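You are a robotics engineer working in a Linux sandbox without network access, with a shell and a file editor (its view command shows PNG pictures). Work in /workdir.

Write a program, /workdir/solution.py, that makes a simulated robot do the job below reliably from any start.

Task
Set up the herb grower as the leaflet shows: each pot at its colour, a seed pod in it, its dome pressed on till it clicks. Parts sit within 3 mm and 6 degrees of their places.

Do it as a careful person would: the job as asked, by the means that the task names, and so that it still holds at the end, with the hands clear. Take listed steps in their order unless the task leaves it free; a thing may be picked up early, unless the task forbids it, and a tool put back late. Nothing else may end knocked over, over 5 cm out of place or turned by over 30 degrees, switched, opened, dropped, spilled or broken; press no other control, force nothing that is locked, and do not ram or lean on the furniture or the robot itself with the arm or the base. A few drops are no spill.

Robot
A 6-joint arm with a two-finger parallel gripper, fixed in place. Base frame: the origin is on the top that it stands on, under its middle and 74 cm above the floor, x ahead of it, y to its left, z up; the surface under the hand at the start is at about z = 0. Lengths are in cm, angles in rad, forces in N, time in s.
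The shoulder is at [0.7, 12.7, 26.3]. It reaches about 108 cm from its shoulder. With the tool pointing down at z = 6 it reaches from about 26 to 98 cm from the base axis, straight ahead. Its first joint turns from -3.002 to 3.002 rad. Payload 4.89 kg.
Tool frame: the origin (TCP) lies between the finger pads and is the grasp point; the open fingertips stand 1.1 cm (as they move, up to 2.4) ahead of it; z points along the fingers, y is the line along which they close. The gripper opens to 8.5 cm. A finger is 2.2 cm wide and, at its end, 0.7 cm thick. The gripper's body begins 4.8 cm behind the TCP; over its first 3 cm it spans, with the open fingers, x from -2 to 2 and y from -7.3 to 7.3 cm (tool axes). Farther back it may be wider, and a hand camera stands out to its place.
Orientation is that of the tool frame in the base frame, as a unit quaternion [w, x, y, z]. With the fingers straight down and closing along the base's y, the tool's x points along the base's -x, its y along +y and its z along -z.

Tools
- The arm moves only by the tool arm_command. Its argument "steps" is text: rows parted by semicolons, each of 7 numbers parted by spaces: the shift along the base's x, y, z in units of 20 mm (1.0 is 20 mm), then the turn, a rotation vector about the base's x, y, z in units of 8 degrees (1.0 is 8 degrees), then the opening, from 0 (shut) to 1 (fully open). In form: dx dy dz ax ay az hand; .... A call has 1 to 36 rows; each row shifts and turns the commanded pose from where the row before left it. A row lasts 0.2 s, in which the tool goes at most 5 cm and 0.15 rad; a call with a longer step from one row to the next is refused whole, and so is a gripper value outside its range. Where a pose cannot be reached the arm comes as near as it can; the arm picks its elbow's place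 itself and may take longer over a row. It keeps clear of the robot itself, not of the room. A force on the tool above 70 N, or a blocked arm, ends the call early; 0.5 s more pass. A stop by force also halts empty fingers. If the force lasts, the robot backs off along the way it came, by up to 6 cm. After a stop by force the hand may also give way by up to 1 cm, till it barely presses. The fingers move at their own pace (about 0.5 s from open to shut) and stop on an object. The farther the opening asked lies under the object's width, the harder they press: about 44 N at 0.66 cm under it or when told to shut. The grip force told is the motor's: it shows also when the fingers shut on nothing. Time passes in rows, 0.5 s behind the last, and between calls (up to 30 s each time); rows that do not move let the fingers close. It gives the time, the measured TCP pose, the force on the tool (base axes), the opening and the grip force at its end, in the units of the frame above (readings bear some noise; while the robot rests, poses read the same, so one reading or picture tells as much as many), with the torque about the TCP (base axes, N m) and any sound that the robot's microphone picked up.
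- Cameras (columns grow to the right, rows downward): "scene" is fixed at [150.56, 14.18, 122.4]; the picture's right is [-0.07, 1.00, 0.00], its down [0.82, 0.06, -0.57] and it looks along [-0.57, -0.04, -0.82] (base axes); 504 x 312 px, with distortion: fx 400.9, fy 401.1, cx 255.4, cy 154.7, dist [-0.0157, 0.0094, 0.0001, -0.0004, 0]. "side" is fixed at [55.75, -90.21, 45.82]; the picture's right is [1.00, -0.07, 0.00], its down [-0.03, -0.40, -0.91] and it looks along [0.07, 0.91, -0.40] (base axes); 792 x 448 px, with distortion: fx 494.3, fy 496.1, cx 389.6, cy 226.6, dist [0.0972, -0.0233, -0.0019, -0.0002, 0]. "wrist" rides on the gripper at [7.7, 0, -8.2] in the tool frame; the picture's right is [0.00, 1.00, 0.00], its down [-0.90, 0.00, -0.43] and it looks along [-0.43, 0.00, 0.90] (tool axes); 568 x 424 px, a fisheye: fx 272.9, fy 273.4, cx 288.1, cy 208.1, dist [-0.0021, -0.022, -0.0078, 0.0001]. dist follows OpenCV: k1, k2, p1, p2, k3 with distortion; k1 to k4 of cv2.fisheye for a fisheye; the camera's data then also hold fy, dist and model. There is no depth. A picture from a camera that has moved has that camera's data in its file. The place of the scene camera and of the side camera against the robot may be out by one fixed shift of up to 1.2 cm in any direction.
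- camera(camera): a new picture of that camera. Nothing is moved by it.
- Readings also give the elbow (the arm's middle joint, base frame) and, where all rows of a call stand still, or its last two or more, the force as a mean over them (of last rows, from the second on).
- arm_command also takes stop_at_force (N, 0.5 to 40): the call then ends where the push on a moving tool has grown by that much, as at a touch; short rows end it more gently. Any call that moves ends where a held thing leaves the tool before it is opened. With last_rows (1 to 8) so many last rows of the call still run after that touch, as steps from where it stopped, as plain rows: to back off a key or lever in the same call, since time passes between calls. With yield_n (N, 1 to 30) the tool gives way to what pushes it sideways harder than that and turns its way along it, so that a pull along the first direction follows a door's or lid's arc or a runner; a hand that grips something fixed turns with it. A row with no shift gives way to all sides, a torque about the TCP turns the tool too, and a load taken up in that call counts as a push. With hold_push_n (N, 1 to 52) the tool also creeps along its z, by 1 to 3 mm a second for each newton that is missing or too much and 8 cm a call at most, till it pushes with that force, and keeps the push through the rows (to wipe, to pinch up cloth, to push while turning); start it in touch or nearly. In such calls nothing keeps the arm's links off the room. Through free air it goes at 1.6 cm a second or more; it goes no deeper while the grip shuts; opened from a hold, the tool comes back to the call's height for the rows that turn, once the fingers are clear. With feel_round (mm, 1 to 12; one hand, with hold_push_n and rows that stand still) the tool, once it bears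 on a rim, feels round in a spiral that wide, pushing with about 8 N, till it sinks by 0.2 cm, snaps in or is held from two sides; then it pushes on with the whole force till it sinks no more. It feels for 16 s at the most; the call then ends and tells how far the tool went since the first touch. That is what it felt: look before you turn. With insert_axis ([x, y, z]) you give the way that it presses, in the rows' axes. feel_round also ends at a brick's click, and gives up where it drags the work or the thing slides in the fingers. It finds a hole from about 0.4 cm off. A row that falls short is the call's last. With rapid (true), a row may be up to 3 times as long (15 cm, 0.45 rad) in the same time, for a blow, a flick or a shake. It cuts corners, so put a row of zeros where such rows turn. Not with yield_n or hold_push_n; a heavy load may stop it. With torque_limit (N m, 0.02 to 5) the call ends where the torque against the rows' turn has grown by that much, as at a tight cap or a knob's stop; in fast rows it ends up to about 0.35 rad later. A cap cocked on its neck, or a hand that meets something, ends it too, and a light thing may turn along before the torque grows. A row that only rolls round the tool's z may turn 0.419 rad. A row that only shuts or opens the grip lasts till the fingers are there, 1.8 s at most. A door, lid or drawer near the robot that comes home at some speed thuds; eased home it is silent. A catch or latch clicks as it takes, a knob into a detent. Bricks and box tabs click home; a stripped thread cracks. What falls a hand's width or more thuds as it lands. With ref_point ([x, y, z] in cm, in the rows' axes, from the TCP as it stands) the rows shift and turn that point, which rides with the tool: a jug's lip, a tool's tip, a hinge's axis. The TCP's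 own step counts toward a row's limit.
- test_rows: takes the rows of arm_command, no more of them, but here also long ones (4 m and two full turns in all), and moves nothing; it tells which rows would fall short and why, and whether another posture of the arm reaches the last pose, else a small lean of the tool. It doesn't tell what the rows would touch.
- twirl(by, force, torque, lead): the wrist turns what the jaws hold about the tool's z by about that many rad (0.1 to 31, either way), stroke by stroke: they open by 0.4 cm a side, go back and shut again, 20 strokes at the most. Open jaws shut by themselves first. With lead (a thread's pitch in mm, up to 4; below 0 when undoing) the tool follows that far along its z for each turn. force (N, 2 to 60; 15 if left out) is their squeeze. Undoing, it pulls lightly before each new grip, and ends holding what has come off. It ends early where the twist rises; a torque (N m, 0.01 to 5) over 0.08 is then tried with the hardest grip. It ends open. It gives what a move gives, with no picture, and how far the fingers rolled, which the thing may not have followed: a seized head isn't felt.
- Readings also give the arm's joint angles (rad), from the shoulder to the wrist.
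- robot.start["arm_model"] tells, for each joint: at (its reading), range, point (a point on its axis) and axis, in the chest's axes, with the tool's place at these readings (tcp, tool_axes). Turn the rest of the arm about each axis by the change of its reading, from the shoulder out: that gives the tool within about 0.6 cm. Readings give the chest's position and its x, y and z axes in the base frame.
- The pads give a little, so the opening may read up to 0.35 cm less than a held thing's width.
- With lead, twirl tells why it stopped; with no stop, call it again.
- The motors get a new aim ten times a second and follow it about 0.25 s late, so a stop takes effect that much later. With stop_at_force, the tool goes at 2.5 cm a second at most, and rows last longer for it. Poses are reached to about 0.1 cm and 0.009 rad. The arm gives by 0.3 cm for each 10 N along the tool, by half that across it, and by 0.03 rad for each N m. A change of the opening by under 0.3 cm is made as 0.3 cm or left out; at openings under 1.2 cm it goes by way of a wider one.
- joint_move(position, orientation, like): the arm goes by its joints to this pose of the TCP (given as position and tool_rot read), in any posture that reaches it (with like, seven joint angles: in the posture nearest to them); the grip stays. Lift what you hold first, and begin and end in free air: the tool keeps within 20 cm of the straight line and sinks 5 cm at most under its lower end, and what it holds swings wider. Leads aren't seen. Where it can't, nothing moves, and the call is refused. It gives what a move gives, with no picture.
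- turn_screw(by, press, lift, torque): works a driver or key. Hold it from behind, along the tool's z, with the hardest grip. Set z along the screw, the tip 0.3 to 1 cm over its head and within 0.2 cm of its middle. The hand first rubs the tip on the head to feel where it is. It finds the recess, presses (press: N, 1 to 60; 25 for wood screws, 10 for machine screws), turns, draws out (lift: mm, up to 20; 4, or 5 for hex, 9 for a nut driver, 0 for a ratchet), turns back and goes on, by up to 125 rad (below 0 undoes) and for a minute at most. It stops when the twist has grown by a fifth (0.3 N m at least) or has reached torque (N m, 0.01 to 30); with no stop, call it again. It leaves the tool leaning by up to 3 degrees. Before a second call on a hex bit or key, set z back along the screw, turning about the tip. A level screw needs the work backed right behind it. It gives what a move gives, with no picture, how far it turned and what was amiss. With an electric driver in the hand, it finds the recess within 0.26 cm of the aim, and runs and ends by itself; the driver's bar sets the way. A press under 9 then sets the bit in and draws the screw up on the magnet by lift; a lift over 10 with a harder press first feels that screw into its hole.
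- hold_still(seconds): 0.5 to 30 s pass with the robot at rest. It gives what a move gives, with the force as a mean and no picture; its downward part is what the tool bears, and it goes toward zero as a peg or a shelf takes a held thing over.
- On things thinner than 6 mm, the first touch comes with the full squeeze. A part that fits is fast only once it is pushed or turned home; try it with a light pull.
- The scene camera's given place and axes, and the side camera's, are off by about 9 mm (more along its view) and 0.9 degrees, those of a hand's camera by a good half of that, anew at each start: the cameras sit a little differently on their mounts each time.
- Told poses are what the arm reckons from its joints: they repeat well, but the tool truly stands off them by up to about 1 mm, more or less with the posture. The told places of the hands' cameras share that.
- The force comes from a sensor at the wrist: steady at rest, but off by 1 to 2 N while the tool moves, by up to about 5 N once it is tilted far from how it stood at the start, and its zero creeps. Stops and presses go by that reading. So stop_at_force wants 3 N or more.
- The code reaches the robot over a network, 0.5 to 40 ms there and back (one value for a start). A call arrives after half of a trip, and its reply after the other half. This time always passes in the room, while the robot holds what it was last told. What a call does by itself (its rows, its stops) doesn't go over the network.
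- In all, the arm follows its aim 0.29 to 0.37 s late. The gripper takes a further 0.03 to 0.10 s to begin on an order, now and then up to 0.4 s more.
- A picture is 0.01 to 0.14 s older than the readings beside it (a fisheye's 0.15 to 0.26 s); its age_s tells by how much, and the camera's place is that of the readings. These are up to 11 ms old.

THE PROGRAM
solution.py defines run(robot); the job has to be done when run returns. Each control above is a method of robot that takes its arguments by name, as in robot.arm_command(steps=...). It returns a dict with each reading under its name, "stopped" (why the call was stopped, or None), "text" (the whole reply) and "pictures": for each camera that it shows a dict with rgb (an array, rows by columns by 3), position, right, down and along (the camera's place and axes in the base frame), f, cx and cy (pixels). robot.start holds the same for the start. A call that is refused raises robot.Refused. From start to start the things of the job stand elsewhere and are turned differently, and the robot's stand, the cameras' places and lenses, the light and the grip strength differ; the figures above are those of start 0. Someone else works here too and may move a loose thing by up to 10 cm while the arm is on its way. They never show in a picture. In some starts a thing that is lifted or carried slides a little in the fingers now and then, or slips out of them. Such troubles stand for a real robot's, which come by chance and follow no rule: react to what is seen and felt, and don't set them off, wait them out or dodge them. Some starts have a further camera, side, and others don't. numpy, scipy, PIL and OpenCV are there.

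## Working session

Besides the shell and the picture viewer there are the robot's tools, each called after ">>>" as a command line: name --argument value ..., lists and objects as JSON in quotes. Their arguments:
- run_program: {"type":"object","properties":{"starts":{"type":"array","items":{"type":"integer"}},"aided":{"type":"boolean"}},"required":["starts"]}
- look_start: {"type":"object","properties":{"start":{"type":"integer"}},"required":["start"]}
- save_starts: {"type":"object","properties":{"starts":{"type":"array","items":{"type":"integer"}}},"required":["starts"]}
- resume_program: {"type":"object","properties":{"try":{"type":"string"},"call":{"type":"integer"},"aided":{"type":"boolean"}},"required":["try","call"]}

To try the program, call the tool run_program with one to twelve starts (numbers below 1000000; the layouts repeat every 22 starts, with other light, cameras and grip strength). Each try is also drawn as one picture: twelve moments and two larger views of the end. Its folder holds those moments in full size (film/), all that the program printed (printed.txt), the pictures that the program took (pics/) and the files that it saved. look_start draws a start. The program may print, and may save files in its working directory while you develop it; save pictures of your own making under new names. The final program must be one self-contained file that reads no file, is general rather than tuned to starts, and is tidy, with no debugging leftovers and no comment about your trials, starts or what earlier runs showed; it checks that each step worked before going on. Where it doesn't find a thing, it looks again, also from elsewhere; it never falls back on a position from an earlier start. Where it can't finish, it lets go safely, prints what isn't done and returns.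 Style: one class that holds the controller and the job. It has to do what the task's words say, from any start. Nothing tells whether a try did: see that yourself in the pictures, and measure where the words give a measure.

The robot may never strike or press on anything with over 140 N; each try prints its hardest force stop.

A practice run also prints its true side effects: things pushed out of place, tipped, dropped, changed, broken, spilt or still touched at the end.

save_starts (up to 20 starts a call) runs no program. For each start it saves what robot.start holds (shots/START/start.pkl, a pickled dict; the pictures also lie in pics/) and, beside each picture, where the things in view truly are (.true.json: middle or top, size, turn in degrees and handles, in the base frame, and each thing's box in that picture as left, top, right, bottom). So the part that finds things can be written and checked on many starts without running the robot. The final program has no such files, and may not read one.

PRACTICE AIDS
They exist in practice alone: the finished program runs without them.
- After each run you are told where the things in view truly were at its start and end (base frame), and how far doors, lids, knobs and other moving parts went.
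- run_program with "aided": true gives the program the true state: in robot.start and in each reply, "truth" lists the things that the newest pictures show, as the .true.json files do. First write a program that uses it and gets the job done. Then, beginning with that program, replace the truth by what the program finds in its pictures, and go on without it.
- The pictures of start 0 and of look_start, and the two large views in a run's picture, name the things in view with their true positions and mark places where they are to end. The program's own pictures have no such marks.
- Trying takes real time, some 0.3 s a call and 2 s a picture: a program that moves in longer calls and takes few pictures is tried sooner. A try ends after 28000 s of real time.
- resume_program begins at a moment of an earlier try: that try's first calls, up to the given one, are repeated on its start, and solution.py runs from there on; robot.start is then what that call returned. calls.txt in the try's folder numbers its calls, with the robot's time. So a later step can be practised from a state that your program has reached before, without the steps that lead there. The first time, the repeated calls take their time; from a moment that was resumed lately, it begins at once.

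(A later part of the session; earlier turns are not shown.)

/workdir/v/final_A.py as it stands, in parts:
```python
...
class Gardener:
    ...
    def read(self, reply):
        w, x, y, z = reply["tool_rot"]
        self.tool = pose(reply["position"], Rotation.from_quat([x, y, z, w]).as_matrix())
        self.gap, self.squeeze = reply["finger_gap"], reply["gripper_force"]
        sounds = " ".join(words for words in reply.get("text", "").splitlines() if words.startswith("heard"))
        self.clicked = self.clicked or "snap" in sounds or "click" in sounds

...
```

```bash
cd /workdir && md5sum solution.py v/final_A.py && wc -l solution.py && python3 -c "import ast;ast.parse(open('solution.py').read());print('parses')" && grep -nE "^class |^def |^import |^from " solution.py && grep -nE "open\(|truth|pickle|imwrite|\.save\(|np\.load" solution.py; ls; cat t54.py; cat t55.py
```

```text
d4715f1dbd8ca6b1f928b97a0755d99c  solution.py
d4715f1dbd8ca6b1f928b97a0755d99c  v/final_A.py
1697 solution.py
parses
7:from types import SimpleNamespace as Record
9:import cv2
10:import numpy as np
11:from numpy.linalg import inv as inverse
12:from scipy.linalg import block_diag
13:from scipy.optimize import linear_sum_assignment
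14:from scipy.spatial.distance import cdist
15:from scipy.spatial.transform import Rotation
22:def unit(v):
27:def turn(vector):
31:def turn_vector(matrix):
35:def pose(position=(0, 0, 0), rotation=None):
43:def apply(frame, points):
47:def shifted(frame, offset):
51:def backed(tool, length):
55:def swung(frame, pivot, vector):
60:def axes(z_axis, x_hint):
67:def heading(angle):
71:def bearing(vector):
75:def angle_between(a, b):
79:def distance(a, b):
84:def grid(*ranges):
90:def rectangle(half_x, half_y, x=0.0, y=0.0, radius=0.0):
99:def keyed_rectangle(half_x, half_y, cut, y=0.0):
104:def circle(radius, x=0.0, y=0.0, count=36):
109:def plane_field(outline, holes=(), cell=0.04):
125:def prism(outline, bottom, top, holes=(), cell=0.04):
135:def line(start, end, step=0.4):
143:def loop(outline, z, step=0.4):
147:def ring(radius, z, count):
152:def uprights(outline, bottom, top, step=0.4):
156:def block_edges(outline, bottom, top, step=0.4):
160:def solid(fields, edges, **more):
168:def lathed(profile, marks=(), count=40, **more):
195:def excerpt(shape, point, radius):
203:def centre_of(shape, frame):
207:def lowest(shape, frame):
211:def highest(shape, frame):
220:def fingertip(gap):
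225:def hand_balls(gap):
237:def stand_shape():
257:def base_shape():
265:def deck_shape():
273:def lamp_shape():
281:def post_shape():
288:def dome_shape():
297:def leaflet_shape():
305:def resting(shape, tilt, level, period=2 * np.pi, floors=(0.4,)):
312:def grip(height, lean, width, slack, squeeze, bite=0.0, corner=0.0, at=(0, 0), turned=0.0, drop=0.0, rolls=(0,),
326:def end_grip(length):
333:def spins(count):
337:def both_ways(*leans):
341:def kind(name, shape, tint, tolerance, rests, count=1, depth=0.0, grips=(), moving_grips=(), margin=0.0, twins=1,
353:def pot_kind(colour, tint):
365:def pod_kind():
375:def dome_kind():
384:def gauge_kind():
396:def deck_kind():
406:def post_kind():
419:def lamp_kind():
430:def kit():
444:def project(view, local):
454:def pixels(view, points):
458:def sample(image, pixel):
467:def free_area(view, margin):
486:def told_pose(picture):
491:def make_view(picture, tool, gap, mount):
508:def hidden_by(shape, frame, points, eye, depth):
516:def hidden(points, view, things):
526:def visible_edges(view, shape, frame, others=()):
536:def outline_pixels(view, frame, edges):
544:def edge_strength(view, pixel, normal):
552:def find_edges(view, pixel, normal, spread):
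566:def best_shift(view, pixel, normal, spread):
575:def edge_terms(view, frame, edges, spread):
593:def nudged(frame, step):
597:def fit(shape, guess, views, slack, spreads=(4, 2.5, 1.5, 1, 0.8), others=()):
615:def best_fit(shape, trials, views, slack, spreads=(4, 2.5, 1.5, 1, 0.8), others=()):
621:def agreement(shape, frame, views, others=()):
638:def tints(colours):
643:def likeness(item, tint):
647:def table_tint(views):
653:def unexplained(view, things):
663:def masked(view, points):
670:def from_above(views, level, region, taken):
702:def stencils(rest, yaw):
720:def guesses(item, rest, floors, views, table, region, taken, count):
741:def leaning_guesses(item, views, table, point):
752:def thing(item, frame, shape=None, score=1.0):
756:def obstacle(name, shape, frame, margin):
760:def target(frame, cost=0.0, rim=None, approach=(3 * Z, 1.2 * Z, -0.6 * Z), force=4):
765:def tipped_targets(upright):
776:def without(items, unwanted):
780:def best_views(views, point, count):
789:def paint(part, views, table, others):
802:def misfit(part, others):
809:def match(item, shape, guess, views, table, taken, rough=False):
822:def distinct(parts):
832:def find(item, views, table, region, taken, count=1, perches=()):
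839:def settle(part, views, table, taken):
851:def rest_guesses(part, eye):
868:def heaps(views, table, taken):
884:def bare_spots(views, table, outline, taken):
893:def label_tint(views, deck, x):
901:def calibrate(views, things, mount):
941:class Gardener:
1689:def run(robot):
__pycache__
ba.py
build.sh
col.py
col2.py
crop.py
data.py
dev.py
dg.sh
e1.py
ed.py
ep.py
epv.py
ex1.py
exbase.py
geo.py
harness.py
lg.sh
lib.py
m2.py
m3.py
measure.py
mkexp.py
mont.py
mount2.npy
off.py
ortho.py
ov.py
ov2.py
par.sh
pics
pv.py
res.py
runs
shots
solution.py
src
st.py
start0
t1.py
t10.py
t10b.py
t11.py
t12.py
t13.py
t14.py
t15.py
t16.py
t17.py
t18.py
t19.py
t2.py
t20.py
t21.py
t22.py
t23.py
t24.py
t25.py
t26.py
t27.py
t28.py
t29.py
t3.py
t30.py
t3b.py
t4.py
t40.py
t41.py
t42.py
t43.py
t44.py
t45.py
t46.py
t47.py
t48.py
t49.py
t5.py
t50.py
t51.py
t52.py
t53.py
t54.py
t55.py
t6.py
t7.py
t8.py
t9.py
truth.py
v
x.py
x1.py
x2.py
import numpy as np
# base x y yaw | deck | gauge | pots g p y r | pods | post | lamp   (true ends as printed)
D={462:"56.3 8.7 45 57.4 7.7 66.5 15.8 49.5 .8 53.7 5 57.9 9.4 62 13.7 49.5 .8 53.7 4.9 57.8 9.3 61.9 13.8 53.1 11.6 55.3 9.2",
463:"44.7 -1 -41 43.7 -2.2 52.4 -10.9 36.3 5.3 40.8 1.4 45.3 -2.6 49.8 -6.6 36.4 5.3 40.8 1.4 45.2 -2.6 49.7 -6.6 47.5 2.3 45.4 -.2",
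465:"49.7 2.2 148 50.5 3.5 40.6 10.6 59 -2.7 53.9 .5 48.8 3.6 43.7 6.8 59.1 -2.8 53.9 .3 48.9 3.5 43.8 6.8 47.4 -1.6 49.1 1.2",
466:"52.8 5.8 -64 51.4 5.1 55.9 -6.3 47.6 14.9 50.2 9.6 52.7 4.1 55.4 -1.4 47.5 15 50.3 9.4 52.6 4.1 55.4 -1.4 56.7 7.9 53.6 6.6",
469:"55.5 9 51 56.6 8 64.9 17 49.3 .4 53.2 5 56.9 9.8 60.7 14.4 49.3 .4 53.3 4.9 57 9.7 60.8 14.4 52.1 11.8 54.6 9.8",
471:"51.7 12.3 -122 50.3 13.1 43.2 3.1 56.6 21.5 53.5 16.5 50.3 11.4 47 6.3 56.6 21.5 53.4 16.5 50.5 11.4 46.8 6.4 55.5 10.1 52.7 11.9",
475:"48.7 .9 45 49.7 -.2 58.9 7.9 41.8 -7.1 46 -2.9 50.2 1.4 54.4 5.8 41.7 -7.2 46 -2.9 50.2 1.4 54.4 5.7 45.5 3.9 47.8 1.6",
476:"47.9 -1.9 40 48.8 -3.1 58.7 4.2 40.3 -9.3 44.9 -5.4 49.5 -1.4 54 2.3 40.2 -9.3 44.8 -5.4 49.5 -1.2 53.9 2.3 45 1.4 47.2 -1.1",
479:"56.3 7.6 41 57.3 6.5 67.1 13.9 48.8 .2 53.4 4.1 58 8.1 62.5 12 48.7 .1 53.3 3.9 57.8 8.1 62.5 11.8 53.4 10.8 55.3 8.2",
480:"55.3 8.9 47 56.4 7.9 65.3 16.4 48.8 .7 52.9 5.2 56.8 9.6 61 14 48.8 .7 52.8 5.1 56.7 9.4 60.9 13.9 52.1 11.9 54.5 9.7",
481:"57.7 7.9 50 58.8 6.9 67.4 15.7 51.5 -.5 55.2 4 59.2 8.6 63 13.2 51.4 -.6 55.2 4.1 59 8.5 63 13.1 54.3 10.8 56.8 8.6",
483:"50.1 .9 41 51.1 -.2 60.8 7.2 42.7 -6.5 47.2 -2.6 51.7 1.4 56.1 5.4 42.7 -6.5 47.1 -2.7 51.6 1.3 56.1 5.3 47.2 4.2 49.3 1.8"}
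for k,s in D.items():
    v=np.array(s.split(),float); b,a=v[:2],np.radians(v[2]); R=np.array([[np.cos(a),-np.sin(a)],[np.sin(a),np.cos(a)]])
    P=(v[3:].reshape(-1,2)-b)@R
    pots=np.array([(-10.5+6*i,-.7) for i in range(4)])
    n=np.linalg.norm
    print(k,'deck %.2f gauge %.2f pots %.2f pods-in-pot %.2f'%(n(P[0]-(0,-1.5)),n(P[1]-(12.2,-2.3)),n(P[2:6]-pots,axis=1).max(),n(P[6:10]-P[2:6],axis=1).max()),'post',(P[10]-(0,4.6)).round(2),'lamp',(P[11]-(0,1.555)).round(2),'lamp-post',(P[11]-P[10]-(0,-3.045)).round(2))
from st import *
import glob,re
def rel(T):
    b=[t for t in T if t['name'].startswith('herb')]; out={}
    for key in ('lamp post','grow l'):
        t=[t for t in T if t['name'].startswith(key)]
        if t and b:
            R=turn(Z*np.radians(b[0]['yaw'])); out[key]=((np.array(t[0]['centre'])-b[0]['centre'])@R)[:2]-((0,4.6) if key[0]=='l' else (0,1.555))
    return out
for run in sorted(p[5:] for p in glob.glob('runs/02[345]_*')):
    S=load(run); L=open(f'runs/{run}/log.txt').read()
    m=re.findall(r'take plan\(lamp.*? c(\S+) lean(\S+)',L)
    if not m or 'seated lamp' not in L: continue
    ns=sorted(S); held=[n for n in ns if S[n]['held'] and S[n]['held'][0]=='lamp']
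    s=S[held[-1]]; a=rel(s['truth']); e=rel(S[ns[-1]]['truth'])
    base=s['things'][0][1]; post=[P for k,P in s['things'] if k=='post'][0]
    tail=L[L.rindex('note seat fit'):]
    P=[np.array(x.split(),float) for x in re.findall(r' \. \d+ .*?\[([-\d. ]+)\] F',tail)]
    path=[((p-P[0])@base[:3,:3])[0].round(2) for p in P[:-1]]
    cap=(inverse(base)@s['tool']@S[held[-1]]['held'][1]@[0,3.1,0,1])
    top=(inverse(base)@post@[0,0,20,1])
    print(run[2:],'lean',m[-1][1],'close-x %.0f'%abs(s['tool'][:3,1]@base[:3,0]),'post est top',(top[:2]-(0,4.6)).round(2),'before',a.get('lamp post',np.zeros(0)).round(2),'end post',e.get('lamp post',np.zeros(0)).round(2),'lamp',e.get('grow l',np.zeros(0)).round(2),'x path',*path[-5:])
```

```bash
cd /workdir; cat dg.sh; ls -d */ | head -50
```

```text
#!/bin/bash
# dg.sh run... : one-line digest per run
for r in "$@"; do echo "== $r $(tail -1 runs/$r/log.txt | cut -c1-14)"; awk '
/>> install/{n=$5; printf " | %s:", substr(n,1,4)}
/note height/{printf " h%s", $5}
/>> lose/{printf " LOSE"} />> lay_down/{printf " LAY"} />> find_base/{printf " FB"} />> press/{printf " P"} />> search/{printf " S"}
/take -> False/{printf " take!"} /note base fit0.[012]/{printf " base!"} /seated .*-> False/{printf " seat!"} /travel.*-> False/{printf " trav!"}
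/heard/{match($0,/heard: [a-z, ]*/); printf " (%s)", substr($0,RSTART+7,RLENGTH-7)}
/stopped/&&!/changed by as much/{printf " STOP@%s",$2}
/Error/{printf " %s",$0}
END{print ""}' runs/$r/log.txt; done
__pycache__/
pics/
runs/
shots/
src/
start0/
v/
```

```bash
cd /workdir && python3 t54.py; python3 t55.py; cat t47.py; cat build.sh; cat res.py
```

```text
462 deck 0.07 gauge 0.11 pots 0.22 pods-in-pot 0.14 post [-0.21 -0.29] lamp [-0.35 -0.49] lamp-post [-0.14 -0.21]
463 deck 0.07 gauge 0.16 pots 0.18 pods-in-pot 0.10 post [-0.05 -0.27] lamp [ 0.   -0.49] lamp-post [ 0.06 -0.22]
465 deck 0.03 gauge 0.03 pots 0.09 pods-in-pot 0.20 post [-0.06 -0.16] lamp [-0.02 -0.39] lamp-post [ 0.04 -0.23]
466 deck 0.07 gauge 0.22 pots 0.16 pods-in-pot 0.22 post [-0.18 -0.17] lamp [-0.37 -0.49] lamp-post [-0.19 -0.31]
469 deck 0.09 gauge 0.07 pots 0.14 pods-in-pot 0.14 post [ 0.04 -0.2 ] lamp [ 0.06 -0.35] lamp-post [ 0.02 -0.16]
471 deck 0.13 gauge 0.11 pots 0.13 pods-in-pot 0.22 post [-0.15 -0.21] lamp [-0.19 -0.49] lamp-post [-0.04 -0.28]
475 deck 0.07 gauge 0.05 pots 0.13 pods-in-pot 0.14 post [-0.14 -0.22] lamp [-0.14 -0.42] lamp-post [-0.   -0.21]
476 deck 0.08 gauge 0.03 pots 0.13 pods-in-pot 0.20 post [-0.1  -0.21] lamp [-0.02 -0.49] lamp-post [ 0.08 -0.28]
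479 deck 0.04 gauge 0.09 pots 0.12 pods-in-pot 0.22 post [-0.09 -0.28] lamp [-0.36 -0.45] lamp-post [-0.27 -0.16]
480 deck 0.02 gauge 0.15 pots 0.17 pods-in-pot 0.22 post [ 0.01 -0.21] lamp [ 0.04 -0.42] lamp-post [ 0.03 -0.21]
481 deck 0.06 gauge 0.12 pots 0.14 pods-in-pot 0.22 post [ 0.04 -0.13] lamp [-0.04 -0.42] lamp-post [-0.08 -0.28]
483 deck 0.04 gauge 0.04 pots 0.16 pods-in-pot 0.14 post [-0.02 -0.21] lamp [-0.01 -0.35] lamp-post [ 0.01 -0.14]
3_start365 lean -12 close-x 1 post est top [-0.03 -0.06] before [-0.07 -0.  ] end post [-0.14 -0.22] lamp [-0.07 -0.49] x path 0.02 -0.03 -0.09 -0.09 -0.15
3_start368 lean 0 close-x 1 post est top [-0.04  0.  ] before [-0.01  0.01] end post [ 0.01 -0.21] lamp [-0.07 -0.44] x path 0.0 -0.05 0.05 0.05 0.02
3_start400 lean -12 close-x 1 post est top [-0.01  0.  ] before [ 0.09 -0.08] end post [ 0.05 -0.17] lamp [-0.01 -0.44] x path -0.01 0.02 -0.03 -0.03 -0.12
3_start401 lean 0 close-x 1 post est top [-0.05  0.02] before [-0.03 -0.07] end post [-0.09 -0.28] lamp [-0.   -0.49] x path -0.06 -0.05 0.02 -0.04 0.01
3_start402 lean -12 close-x 1 post est top [-0.06  0.05] before [0.05 0.  ] end post [-0.01 -0.21] lamp [-0.04 -0.42] x path 0.04 0.08 0.08 -0.0 -0.03
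3_start403 lean 24 close-x 1 post est top [ 0.06 -0.09] before [-0.01  0.02] end post [ 0.04 -0.2 ] lamp [ 0.06 -0.35] x path -0.01 0.13 0.17 0.1 0.14
3_start404 lean 0 close-x 1 post est top [-0.01  0.04] before [0.01 0.02] end post [-0.04 -0.2 ] lamp [ 0.02 -0.42] x path -0.05 -0.0 -0.02 -0.09 -0.07
3_start406 lean 12 close-x 1 post est top [-0.06  0.09] before [-0.07 -0.  ] end post [ 0.   -0.22] lamp [-0.07 -0.49] x path 0.0 -0.02 0.06 0.06 0.02
3_start407 lean 0 close-x 1 post est top [-0.08  0.02] before [0.   0.07] end post [ 0.   -0.22] lamp [ 0.   -0.42] x path 0.1 0.01 0.04 0.03 -0.03
3_start408 lean 0 close-x 1 post est top [ 0.06 -0.03] before [-0.03  0.  ] end post [ 0.05 -0.21] lamp [ 0.08 -0.42] x path -0.04 -0.02 -0.01 -0.01 0.01
3_start410 lean 0 close-x 1 post est top [ 0.01 -0.03] before [-0.05  0.01] end post [-0.1  -0.21] lamp [-0.02 -0.49] x path -0.04 -0.05 0.01 -0.08 -0.04
4_start418 lean -36 close-x 0 post est top [-0.03 -0.06] before [-0.07 -0.  ] end post [-0.14 -0.22] lamp [-0.21 -0.49] x path -0.09 -0.05 -0.1 -0.16 -3.61
4_start419 lean 0 close-x 0 post est top [ 0.02 -0.01] before [-0.03  0.01] end post [-0.05 -0.27] lamp [ 0.   -0.49] x path 0.08 0.06 0.16 0.06 0.04
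4_start422 lean -24 close-x 0 post est top [-0.01  0.02] before [0.13 0.01] end post [-0.09 -0.22] lamp [-0.23 -0.44] x path 0.03 0.09 -0.0 -0.04 -2.41
4_start425 lean 24 close-x 1 post est top [-0.05  0.01] before [-0.01  0.02] end post [-0.03 -0.12] lamp [-0.02 -0.42] x path 0.01 0.05 -0.03 -0.03 -0.12
4_start427 lean 36 close-x 0 post est top [0.01 0.  ] before [-0.03 -0.02] end post [-0.15 -0.21] lamp [-0.33 -0.46] x path -0.08 -0.06 -0.1 -0.08 -3.58
4_start431 lean 0 close-x 0 post est top [ 0.01 -0.1 ] before [-0.07 -0.  ] end post [-0.14 -0.22] lamp [-0.07 -0.49] x path -0.01 0.01 0.0 0.0 -0.11
4_start435 lean -36 close-x 0 post est top [-0.05  0.04] before [0.03 0.01] end post [-0.09 -0.28] lamp [-0.22 -0.44] x path -0.01 -0.01 -0.07 -0.06 -3.65
4_start436 lean 24 close-x 1 post est top [-0.03  0.02] before [-0.05  0.  ] end post [-0.06 -0.28] lamp [-0.03 -0.49] x path 0.08 0.15 0.03 -0.01 -0.01
4_start437 lean 24 close-x 1 post est top [-0.04 -0.  ] before [-0.02  0.09] end post [-0.04 -0.2 ] lamp [-0.04 -0.42] x path 0.04 0.03 0.11 0.04 0.08
5_start442 lean 0 close-x 0 post est top [-0.03  0.01] before [0.   0.07] end post [ 0.   -0.22] lamp [ 0.   -0.42] x path 0.04 0.08 0.06 -0.03 -0.06
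5_start443 lean 0 close-x 0 post est top [ 0.03 -0.19] before [-0.03 -0.02] end post [-0.01 -0.24] lamp [ 0.03 -0.47] x path 0.04 0.09 -0.1 -0.02 -0.09
5_start445 lean 0 close-x 0 post est top [-0.04  0.02] before [-0.03 -0.07] end post [-0.09 -0.28] lamp [-0.   -0.49] x path -0.02 0.0 0.11 -0.01 -0.08
5_start446 lean -12 close-x 0 post est top [-0.    0.02] before [0.05 0.  ] end post [-0.01 -0.21] lamp [-0.04 -0.42] x path 0.02 0.12 0.13 0.13 -1.2
5_start448 lean 0 close-x 0 post est top [-0.09 -0.08] before [-0.05 -0.05] end post [-0.04 -0.2 ] lamp [-0.12 -0.43] x path 0.03 0.02 0.06 0.03 -0.01
5_start450 lean -24 close-x 0 post est top [-0.04  0.02] before [ 0.   -0.07] end post [ 0.   -0.22] lamp [-0.07 -0.49] x path 0.01 0.01 0.01 0.01 -2.33
5_start451 lean 0 close-x 0 post est top [-0.07  0.05] before [0.   0.07] end post [ 0.   -0.22] lamp [-0.07 -0.35] x path 0.03 0.03 0.06 -0.02 -0.02
5_start452 lean 0 close-x 0 post est top [ 0.06 -0.01] before [-0.03  0.  ] end post [-0.02 -0.14] lamp [ 0.08 -0.42] x path -0.03 0.11 0.12 0.04 0.07
5_start454 lean 0 close-x 0 post est top [-0.05 -0.  ] before [-0.05  0.01] end post [-0.1  -0.21] lamp [-0.02 -0.49] x path 0.02 -0.04 0.07 0.0 -0.01
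5_start455 lean -12 close-x 0 post est top [ 0.01 -0.02] before [-0.11 -0.  ] end post [-0.1  -0.14] lamp [-0.08 -0.43] x path 0.01 0.06 0.0 0.01 -1.33
5_start456 lean 0 close-x 0 post est top [ 0.03 -0.05] before [-0.01  0.01] end post [ 0.01 -0.21] lamp [ 0.07 -0.48] x path -0.06 -0.05 0.01 0.01 -0.05
5_start460 lean -24 close-x 0 post est top [-0.04  0.05] before [-0.01 -0.  ] end post [-0.22 -0.22] lamp [-0.3  -0.43] x path -0.03 0.03 0.04 0.03 -2.45
from st import *
import glob
done=set()
for run in sorted((p[5:] for p in glob.glob('runs/0[12]*') if os.path.exists(p+'/steps.pkl')),reverse=True) if (os:=__import__('os')) else ():
    i=int(run.split('start')[1])%22
    steps=[x for x in pickle.load(open(f'runs/{run}/steps.pkl','rb')) if x]
    if i in done or not steps or steps[-1]['name']!='lamp' or steps[0]['name']!='deck': continue
    S=load(run); ns=[n for n in sorted(S) if S[n]['call']>steps[-1]['call']]
    if not ns: continue
    done.add(i); g=state(run,ns[0],S); lamp=g.known('lamp')[0]
    p=g.plan(lamp,lamp.pose,lamp.kind.grips,[g.seat_target(step_for(g,'lamp'))])
    print(i,lamp.pose[:2,3].round(),p and ('cost %.1f lean %.0f family %.1f'%(p.cost,np.degrees(p.hold.lean),p.hold.cost)),flush=True)
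#!/bin/bash
# ./build.sh -> development build with logging; ./build.sh final -> the plain program
cd /workdir; cat src/*.py > solution.py
if [ "$1" = final ]; then python3 - <<'P'
import re
s=open('solution.py').read()
s=s.replace('\n    def note(self, *words):\n        pass\n','')
s=re.sub(r'(?m)^ *(self\.note\(|part\.terms =).*\n','',s); s=re.sub(r'\n{4,}','\n\n\n',s)
open('solution.py','w').write(s)
P
else cat dev.py >> solution.py; fi; python3 -m py_compile solution.py && wc -l solution.py
"""res.py RUN K : solution.py that resumes RUN at its K-th install (0 deck,1 gauge,2-5 pots,6-9 pods,10-13 domes,14 post,15 lamp)"""
import sys,pickle,base64,glob,zlib,numpy as np,cv2
run,k=sys.argv[1],int(sys.argv[2]); n=int(run.split('start')[1])
S=pickle.load(open(f'runs/{run}/steps.pkl','rb')); S=dict(S[k],stock=S[0]['things'])
st=pickle.load(open(f'shots/{n%22}/start.pkl','rb')); st={a:v for a,v in st.items() if a not in('truth','text')}
w=dict(st['pictures']['wrist']); w['rgb']=None; st['pictures']={'wrist':w}
shots=pickle.load(open(f'runs/{run}/shots.pkl','rb'))[:13]; files=sorted(glob.glob(f'runs/{run}/pics/*wrist.png'),key=lambda f:int(f.split('/')[-1].split('_')[0]))
pics=[(dict(position=s['told'][:3,3],right=s['told'][:3,0],down=s['told'][:3,1],along=s['told'][:3,2],f=s['focal'][0],fy=s['focal'][1],cx=s['centre'][0],cy=s['centre'][1],dist=s['dist']),cv2.imencode('.jpg',cv2.imread(files[s['n']]),[1,60])[1].tobytes(),s['tool'],s['gap']) for s in shots[:10]]
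blob=base64.b64encode(zlib.compress(pickle.dumps((st,S,pics)))).decode()
open('solution.py','w').write(''.join(open(f).read() for f in sorted(glob.glob('src/*.py')))+open('dev.py').read()+open('harness.py').read()+(sys.argv[3] if len(sys.argv)>3 else '')+f'''
def run(robot):
    global _RESUME
    import base64,zlib
    st,S,pics=pickle.loads(zlib.decompress(base64.b64decode("{blob}"))); _RESUME=S
    p=_Proxy(robot); now=p.start; p.start=st
    g=Gardener(p); g.read(now if 'position' in now else p.hold_still(seconds=0.5)); g.opening=S['opening']; g.mount,g.table,g.outline=S['mount'],S['table'],S['outline']
    g.overview=[make_view(dict(d,rgb=cv2.imdecode(np.frombuffer(j,np.uint8),1)[...,::-1]),t,gap,g.mount) for d,j,t,gap in pics]
    T=[None if n=='heap' else thing(g.kinds[n],P,g.kinds[n].rests[0].shape if r else None) for n,P,r in S['things']]
    g.built=[T[j] for j in S['built']]; g.base=g.built[0]; g.things=[t for t in T if t]; g.things+=heaps(g.overview,g.table,g.things)
    g.stock=[thing(g.kinds[n],P) for n,P,r in S['stock'] if n!='heap']
    g.take_stock=lambda:None; g.read_labels=lambda:['green pot','purple pot','yellow pot','red pot']
    try: g.work()
    except Exception: _w(traceback.format_exc()); print(traceback.format_exc()[-400:])
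''')
print('resume',run,'at call',S['call'],S['name'])
```

```bash
cd /workdir && sed -n 255,442p solution.py
```

```text
def base_shape():
    wall, socket = rectangle(15, 6.5, radius=0.8), rectangle(0.83, 0.83, *SOCKET)
    recess, tank = keyed_rectangle(14.2, 4.2, 1.6, -1.5), rectangle(13.7, 3.7, 0, -1.5)
    return solid([prism(wall, 0, 1), prism(wall, 0, 6.2, [tank, socket]), prism(wall, 0, 7, [recess, socket])],
                 [loop(wall, 7), loop(wall, 0), loop(recess, 7), loop(recess, 6.2), loop(tank, 6.2), loop(tank, 1),
                  loop(socket, 7, 0.2)])


def deck_shape():
    board = keyed_rectangle(14.1, 4.1, 1.55)
    holes = [circle(2.0, *centre) for centre in DECK_HOLES] + [circle(0.75, *GAUGE_HOLE, count=16)]
    labels = [rectangle(2.4, 0.9, x, LABEL_ROW) for x, _ in DECK_HOLES]
    return solid([prism(board, 0, 0.8, holes)],
                 [loop(board, 0)] + [loop(outline, 0.8) for outline in [board] + holes + labels])


def lamp_shape():
    bar, cap = rectangle(12.47, 2.17, 0, -2.2, 0.4), rectangle(1.38, 1.38, *LAMP_CAP)
    neck = [line((side * 1.05, 0, 1.4), (side * 1.05, 1.6, 1.4)) for side in (-1, 1)]
    return solid([prism(bar, 0.25, 1.2), prism(bar * (0.98, 0.9) - (0, 0.22), 0, 1.4), prism(cap, 0, 3.6),
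                  prism(rectangle(1.05, 2, 0, 1), 0.1, 1.4)],
                 [loop(bar, 1.2), loop(bar, 0.25)] + block_edges(cap, 0, 3.6, 0.2) + neck)


def post_shape():
    """The post's long edges are bevelled."""
    end, bevels = rectangle(0.8, 0.8), rectangle(0.76, 0.76)
    return solid([prism(bevels, 0, POST_LENGTH)],
                 [loop(end, 0, 0.15), loop(end, POST_LENGTH, 0.15), uprights(bevels, 0, POST_LENGTH)])


def dome_shape():
    """The dome is clear, so only its shoulder and its rim count as edges."""
    shape = lathed([(0, 0), (2.43, 0), (2.43, 0.15), (2.3, 0.3), (2.22, 2.25), (2.14, 2.8), (1.2, 3.2),
                    (0.3, DOME_HEIGHT), (0, DOME_HEIGHT)])
    edges = np.vstack([ring(2.14, 2.8, 40), ring(2.43, 0.1, 40), ring(2.07, 0, 40)])
    shape.edges = lambda eye: edges
    return shape


def leaflet_shape():
    wedge = prism(np.array([(0, 0), (18.7, 0), (14.5, 27), (0, 0.5)]), -21, 21, cell=0.1)
    corners = np.array([(-21, 0, 0.5), (21, 0, 0.5), (21, 14.5, 27), (-21, 14.5, 27)])
    panel = [line(a, b, 0.8) for a, b in zip(corners, np.roll(corners, -1, 0))]
    return solid([lambda points: wedge(points[..., [1, 2, 0]])],
                 panel + [line((x, 0, 0.3), (x, 18.7, 0.3), 0.8) for x in (-21, 21)])


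def resting(shape, tilt, level, period=2 * np.pi, floors=(0.4,)):
    """A way to lie on the table: it is looked for by its edges at this level above any of the floors."""
    rotation = turn(Y * np.radians(tilt))
    frame = pose(-Z * (shape.skin @ rotation[2]).min(), rotation)
    return Record(shape=shape, pose=frame, level=level, period=period, floors=floors)


def grip(height, lean, width, slack, squeeze, bite=0.0, corner=0.0, at=(0, 0), turned=0.0, drop=0.0, rolls=(0,),
         cost=0.0):
    """A way to hold a thing, from its top and leaning by so many degrees about the line of closing.

    The point at this height lies bite behind the fingertips, and corner tells how far towards the pads' lower corner.
    The thing is let go drop above its seat. The closing fingers may roll it by any of rolls."""
    lean = np.radians(lean)
    rotation = turn(Z * turned) @ turn(Y * lean) @ np.diag([-1.0, 1, -1])
    pad = (-1.1 * corner * np.sign(lean), 0, fingertip(width) - bite)
    rise = 0 if bite else 1.1 * (1 - corner) * abs(np.sin(lean))
    return Record(pose=pose((*at, height + rise) - rotation @ pad, rotation), width=width, shut=width - squeeze,
                  opening=min(width + slack, FULL_GAP), drop=drop, rolls=rolls, cost=cost, lean=lean)


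def end_grip(length):
    """A way to take a thing that lies along a wall: by its two ends."""
    hold = grip(0, 0, length, 1.6, 0.35, bite=0.6, cost=2)
    hold.pose = pose(length / 2 * Z, turn(X * np.pi / 2)) @ hold.pose
    return hold


def spins(count):
    return [pose(rotation=turn(Z * 2 * np.pi * k / count)) for k in range(count)]


def both_ways(*leans):
    return sorted({side * lean for lean in leans for side in (-1, 1)})


def kind(name, shape, tint, tolerance, rests, count=1, depth=0.0, grips=(), moving_grips=(), margin=0.0, twins=1,
         swing=0.03):
    """A kind of thing on the table.

    Tint is its colour against the table's: logarithms of red and blue over green, and of the brightness. Depth is how
    far it goes in from the rim of its seat. Moving grips serve only to lay it down elsewhere. It looks the same in so
    many twin poses about its z. Swing is how far it commonly turns between the pads."""
    return Record(name=name, shape=shape, tint=np.array(tint), tolerance=np.array(tolerance), rests=rests, count=count,
                  depth=depth, grips=list(grips), moving_grips=list(moving_grips), margin=margin, swing=swing,
                  twins=spins(24 if shape.round else twins))


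def pot_kind(colour, tint):
    profile = [(0, 0), (1.517, 0), (1.965, 3.58), (2.45, 3.58), (2.45, 3.86), (2.03, 3.86), (2.03, 5.2), (0, 5.2)]
    shape = lathed(profile, marks=[(1.78, 5.2)])
    rests = [resting(shape, 0, 4.8, 0), resting(shape, 75.4, 2.2), resting(shape, 180, 5.2, 0)]
    grips = [grip(4.0, lean, 4.06, 2.0, 0.35, corner=min(1, abs(lean) / 35), drop=0.4)
             for lean in both_ways(0, 15, 30, 40, 50)]
    moving = [grip(height, lean, width, slack, 0.4, bite=0.4, cost=cost)
              for lean in both_ways(50, 75, 100, 125, 140, 165)
              for height, width, slack, cost in ((1.8, 3.7, 2.0, 0), (1.0, 3.5, 0.9, 1))]
    return kind(colour + " pot", shape, tint, (0.2, 0.25, 0.9), rests, 1, 3.58, grips, moving + [end_grip(5.2)])


def pod_kind():
    shape = lathed([(0, 0), (1.165, 0), (1.66, 5.4), (0, 5.4)], marks=[(0.37, 5.4)])
    rests = [resting(shape, 0, 5.4, 0), resting(shape, 84.8, 1.5), resting(shape, 180, 5.4, 0)]
    grips = [grip(3.9, lean, 3.25, 2.0, 0.35, corner=min(1, abs(lean) / 35), drop=1.3) for lean in both_ways(0, 15, 30)]
    grips += [grip(3.0, lean, 3.25, 2.0, 0.35, corner=0.1, drop=2.2, cost=0.5) for lean in both_ways(45, 55)]
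    moving = [grip(3.0, lean, 3.05, 2.0, 0.35, bite=0.5 - abs(np.cos(np.radians(lean))))
              for lean in both_ways(70, 90, 110, 135)]
    return kind("pod", shape, (0.1, -0.04, -0.5), (0.04, 0.08, 0.4), rests, 4, 4.8, grips, moving + [end_grip(5.4)])


def dome_kind():
    shape = dome_shape()
    grips = [grip(0.9, lean, 4.52, 1.8, 0.35, corner=min(1, abs(lean) / 35)) for lean in both_ways(0, 15, 30)]
    moving = [grip(0.7, lean, 4.6, 1.8, 0.35, bite=0.3 - 1.1 * abs(np.cos(np.radians(lean))) * (abs(lean) > 150))
              for lean in both_ways(60, 90, 128, 135, 142, 160, 180)]
    return kind("dome", shape, (-0.19, 0.16, 0.32), (0.035, 0.06, 0.17),
                [resting(shape, 0, 1.2, 0), resting(shape, 180, 3.3, 0)], 4, 1.3, grips, moving)


def gauge_kind():
    head = [(0.7, 4.95), (1.1, 4.95), (1.1, 5.47), (0.7, 5.47), (0.7, 9.2), (0, 9.2)]
    shape = lathed([(0, 0), (0.7, 0)] + head, count=24)
    in_cup = lathed([(0, 0), (1.27, 0), (1.27, 1.9), (0.7, 1.9)] + head, count=24)
    grips = [grip(6.2, lean, 1.4, 2.6, 0.35, corner=min(0.7, abs(lean) / 50)) for lean in both_ways(0, 15, 30, 40, 50)]
    moving = [grip(height, lean, 1.4, slack, 0.35, bite=0.5 - 1.1 * abs(np.cos(np.radians(lean))), cost=cost + extra)
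              for height, cost in ((3.3, 0), (6.9, 0.3), (1.0, 1), (8.4, 1)) for slack, extra in ((2.4, 0), (1.0, 1))
              for lean in both_ways(45, 65, 90, 115, 135)]
    return kind("gauge", shape, (-0.11, 0.15, 0.2), (0.1, 0.1, 0.3),
                [resting(in_cup, 0, 5.3, 0, (MAT_TOP,)), resting(shape, 85.4, 1.0)], 1, 4.95, grips, moving)


def deck_kind():
    """The deck is held by the web between two of its holes."""
    shape = deck_shape()
    grips = [grip(height, lean, 2.66, 2.6, 0.8, at=(x, 0.8), turned=side * np.pi / 2,
                  cost=abs(x + 1.5) / 3 + abs(lean) / 10 + 3 * height)
             for x in (-1.5, 4.5, -7.5) for side in (-1, 1) for lean in both_ways(0, 12, 24) for height in (-0.3, 0.15)]
    return kind("deck", shape, (-0.04, -0.1, 0.2), (0.1, 0.1, 0.25),
                [resting(shape, 0, 0.8, floors=(RAIL_TOP, 0.3))], 1, 0.8, grips)


def post_kind():
    """The post is fitted with the hand aslant and the camera below, where it sees the foot and the socket."""
    shape = post_shape()
    grips = [grip(10, -45, 1.6, 2.0, 0.9, bite=-0.15), grip(12, -52, 1.6, 2.0, 0.9, bite=-0.1, cost=0.3)]
    moving = [grip(height, lean, 1.6, slack, 0.9, bite=bite - 1.1 * abs(np.cos(np.radians(lean))),
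                   rolls=both_ways(0, 0.15, 0.3, 0.45), cost=abs(height - 10) / 12 + cost)
              for height in (1.8, 5.5, 8, 10, 14, 18.2) for lean in both_ways(55, 70, 90, 110, 120, 135)
              for bite, slack, cost in ((0.62, 2.0, 0), (0.1, 1.2, 2))]
    return kind("post", shape, (-0.12, 0.14, 0.25), (0.08, 0.1, 0.2),
                [resting(shape, 90, 1.4, np.pi, (RAIL_TOP, 0.3))], 1, SOCKET_DEPTH, grips, moving, twins=4,
                swing=0.008)


def lamp_kind():
    """The lamp is held by its cap, at best with one finger above the neck: so its weight cannot swing it."""
    shape = lamp_shape()
    grips = [grip(2.6, lean, 2.76, 1.6, 0.9, bite=1.05 - abs(lean) / 60, at=LAMP_CAP, turned=turned)
             for turned in (0, np.pi) for lean in both_ways(0, 12, 24, 36)]
    grips += [grip(2.2, lean, 2.76, 2.0, 0.9, bite=1.3, at=LAMP_CAP, turned=side * np.pi / 2, cost=2 + side / 2)
              for side in (-1, 1) for lean in both_ways(0, 12, 24, 36, 48)]
    return kind("lamp", shape, (-0.2, 0.2, 0.5), (0.08, 0.1, 0.2),
                [resting(shape, 0, 1.2, floors=(RAIL_TOP, 0.3))], 1, CAP_DEPTH, grips)


def kit():
    """All that is looked for on the table, the large things first."""
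    base, leaflet = base_shape(), leaflet_shape()
    kinds = [kind("base", base, (-0.41, 0.11, 0.1), (0.14, 0.1, 0.6), [resting(base, 0, 7, floors=(0,))]), deck_kind(),
             kind("leaflet", leaflet, (-0.15, 0.15, 0.3), (0.1, 0.1, 0.35), [resting(leaflet, 0, 0.4, floors=(0,))],
                  margin=1.0),
             lamp_kind(), post_kind(), pot_kind("green", (-0.66, -0.39, -0.5)), pot_kind("purple", (0.28, 0.76, -0.3)),
             pot_kind("yellow", (0.04, -0.62, -0.3)), pot_kind("red", (0.7, 0.04, -0.5)), pod_kind(), dome_kind(),
             gauge_kind()]
    return {item.name: item for item in kinds}


# ---------------------------------------------------------------- pictures
```

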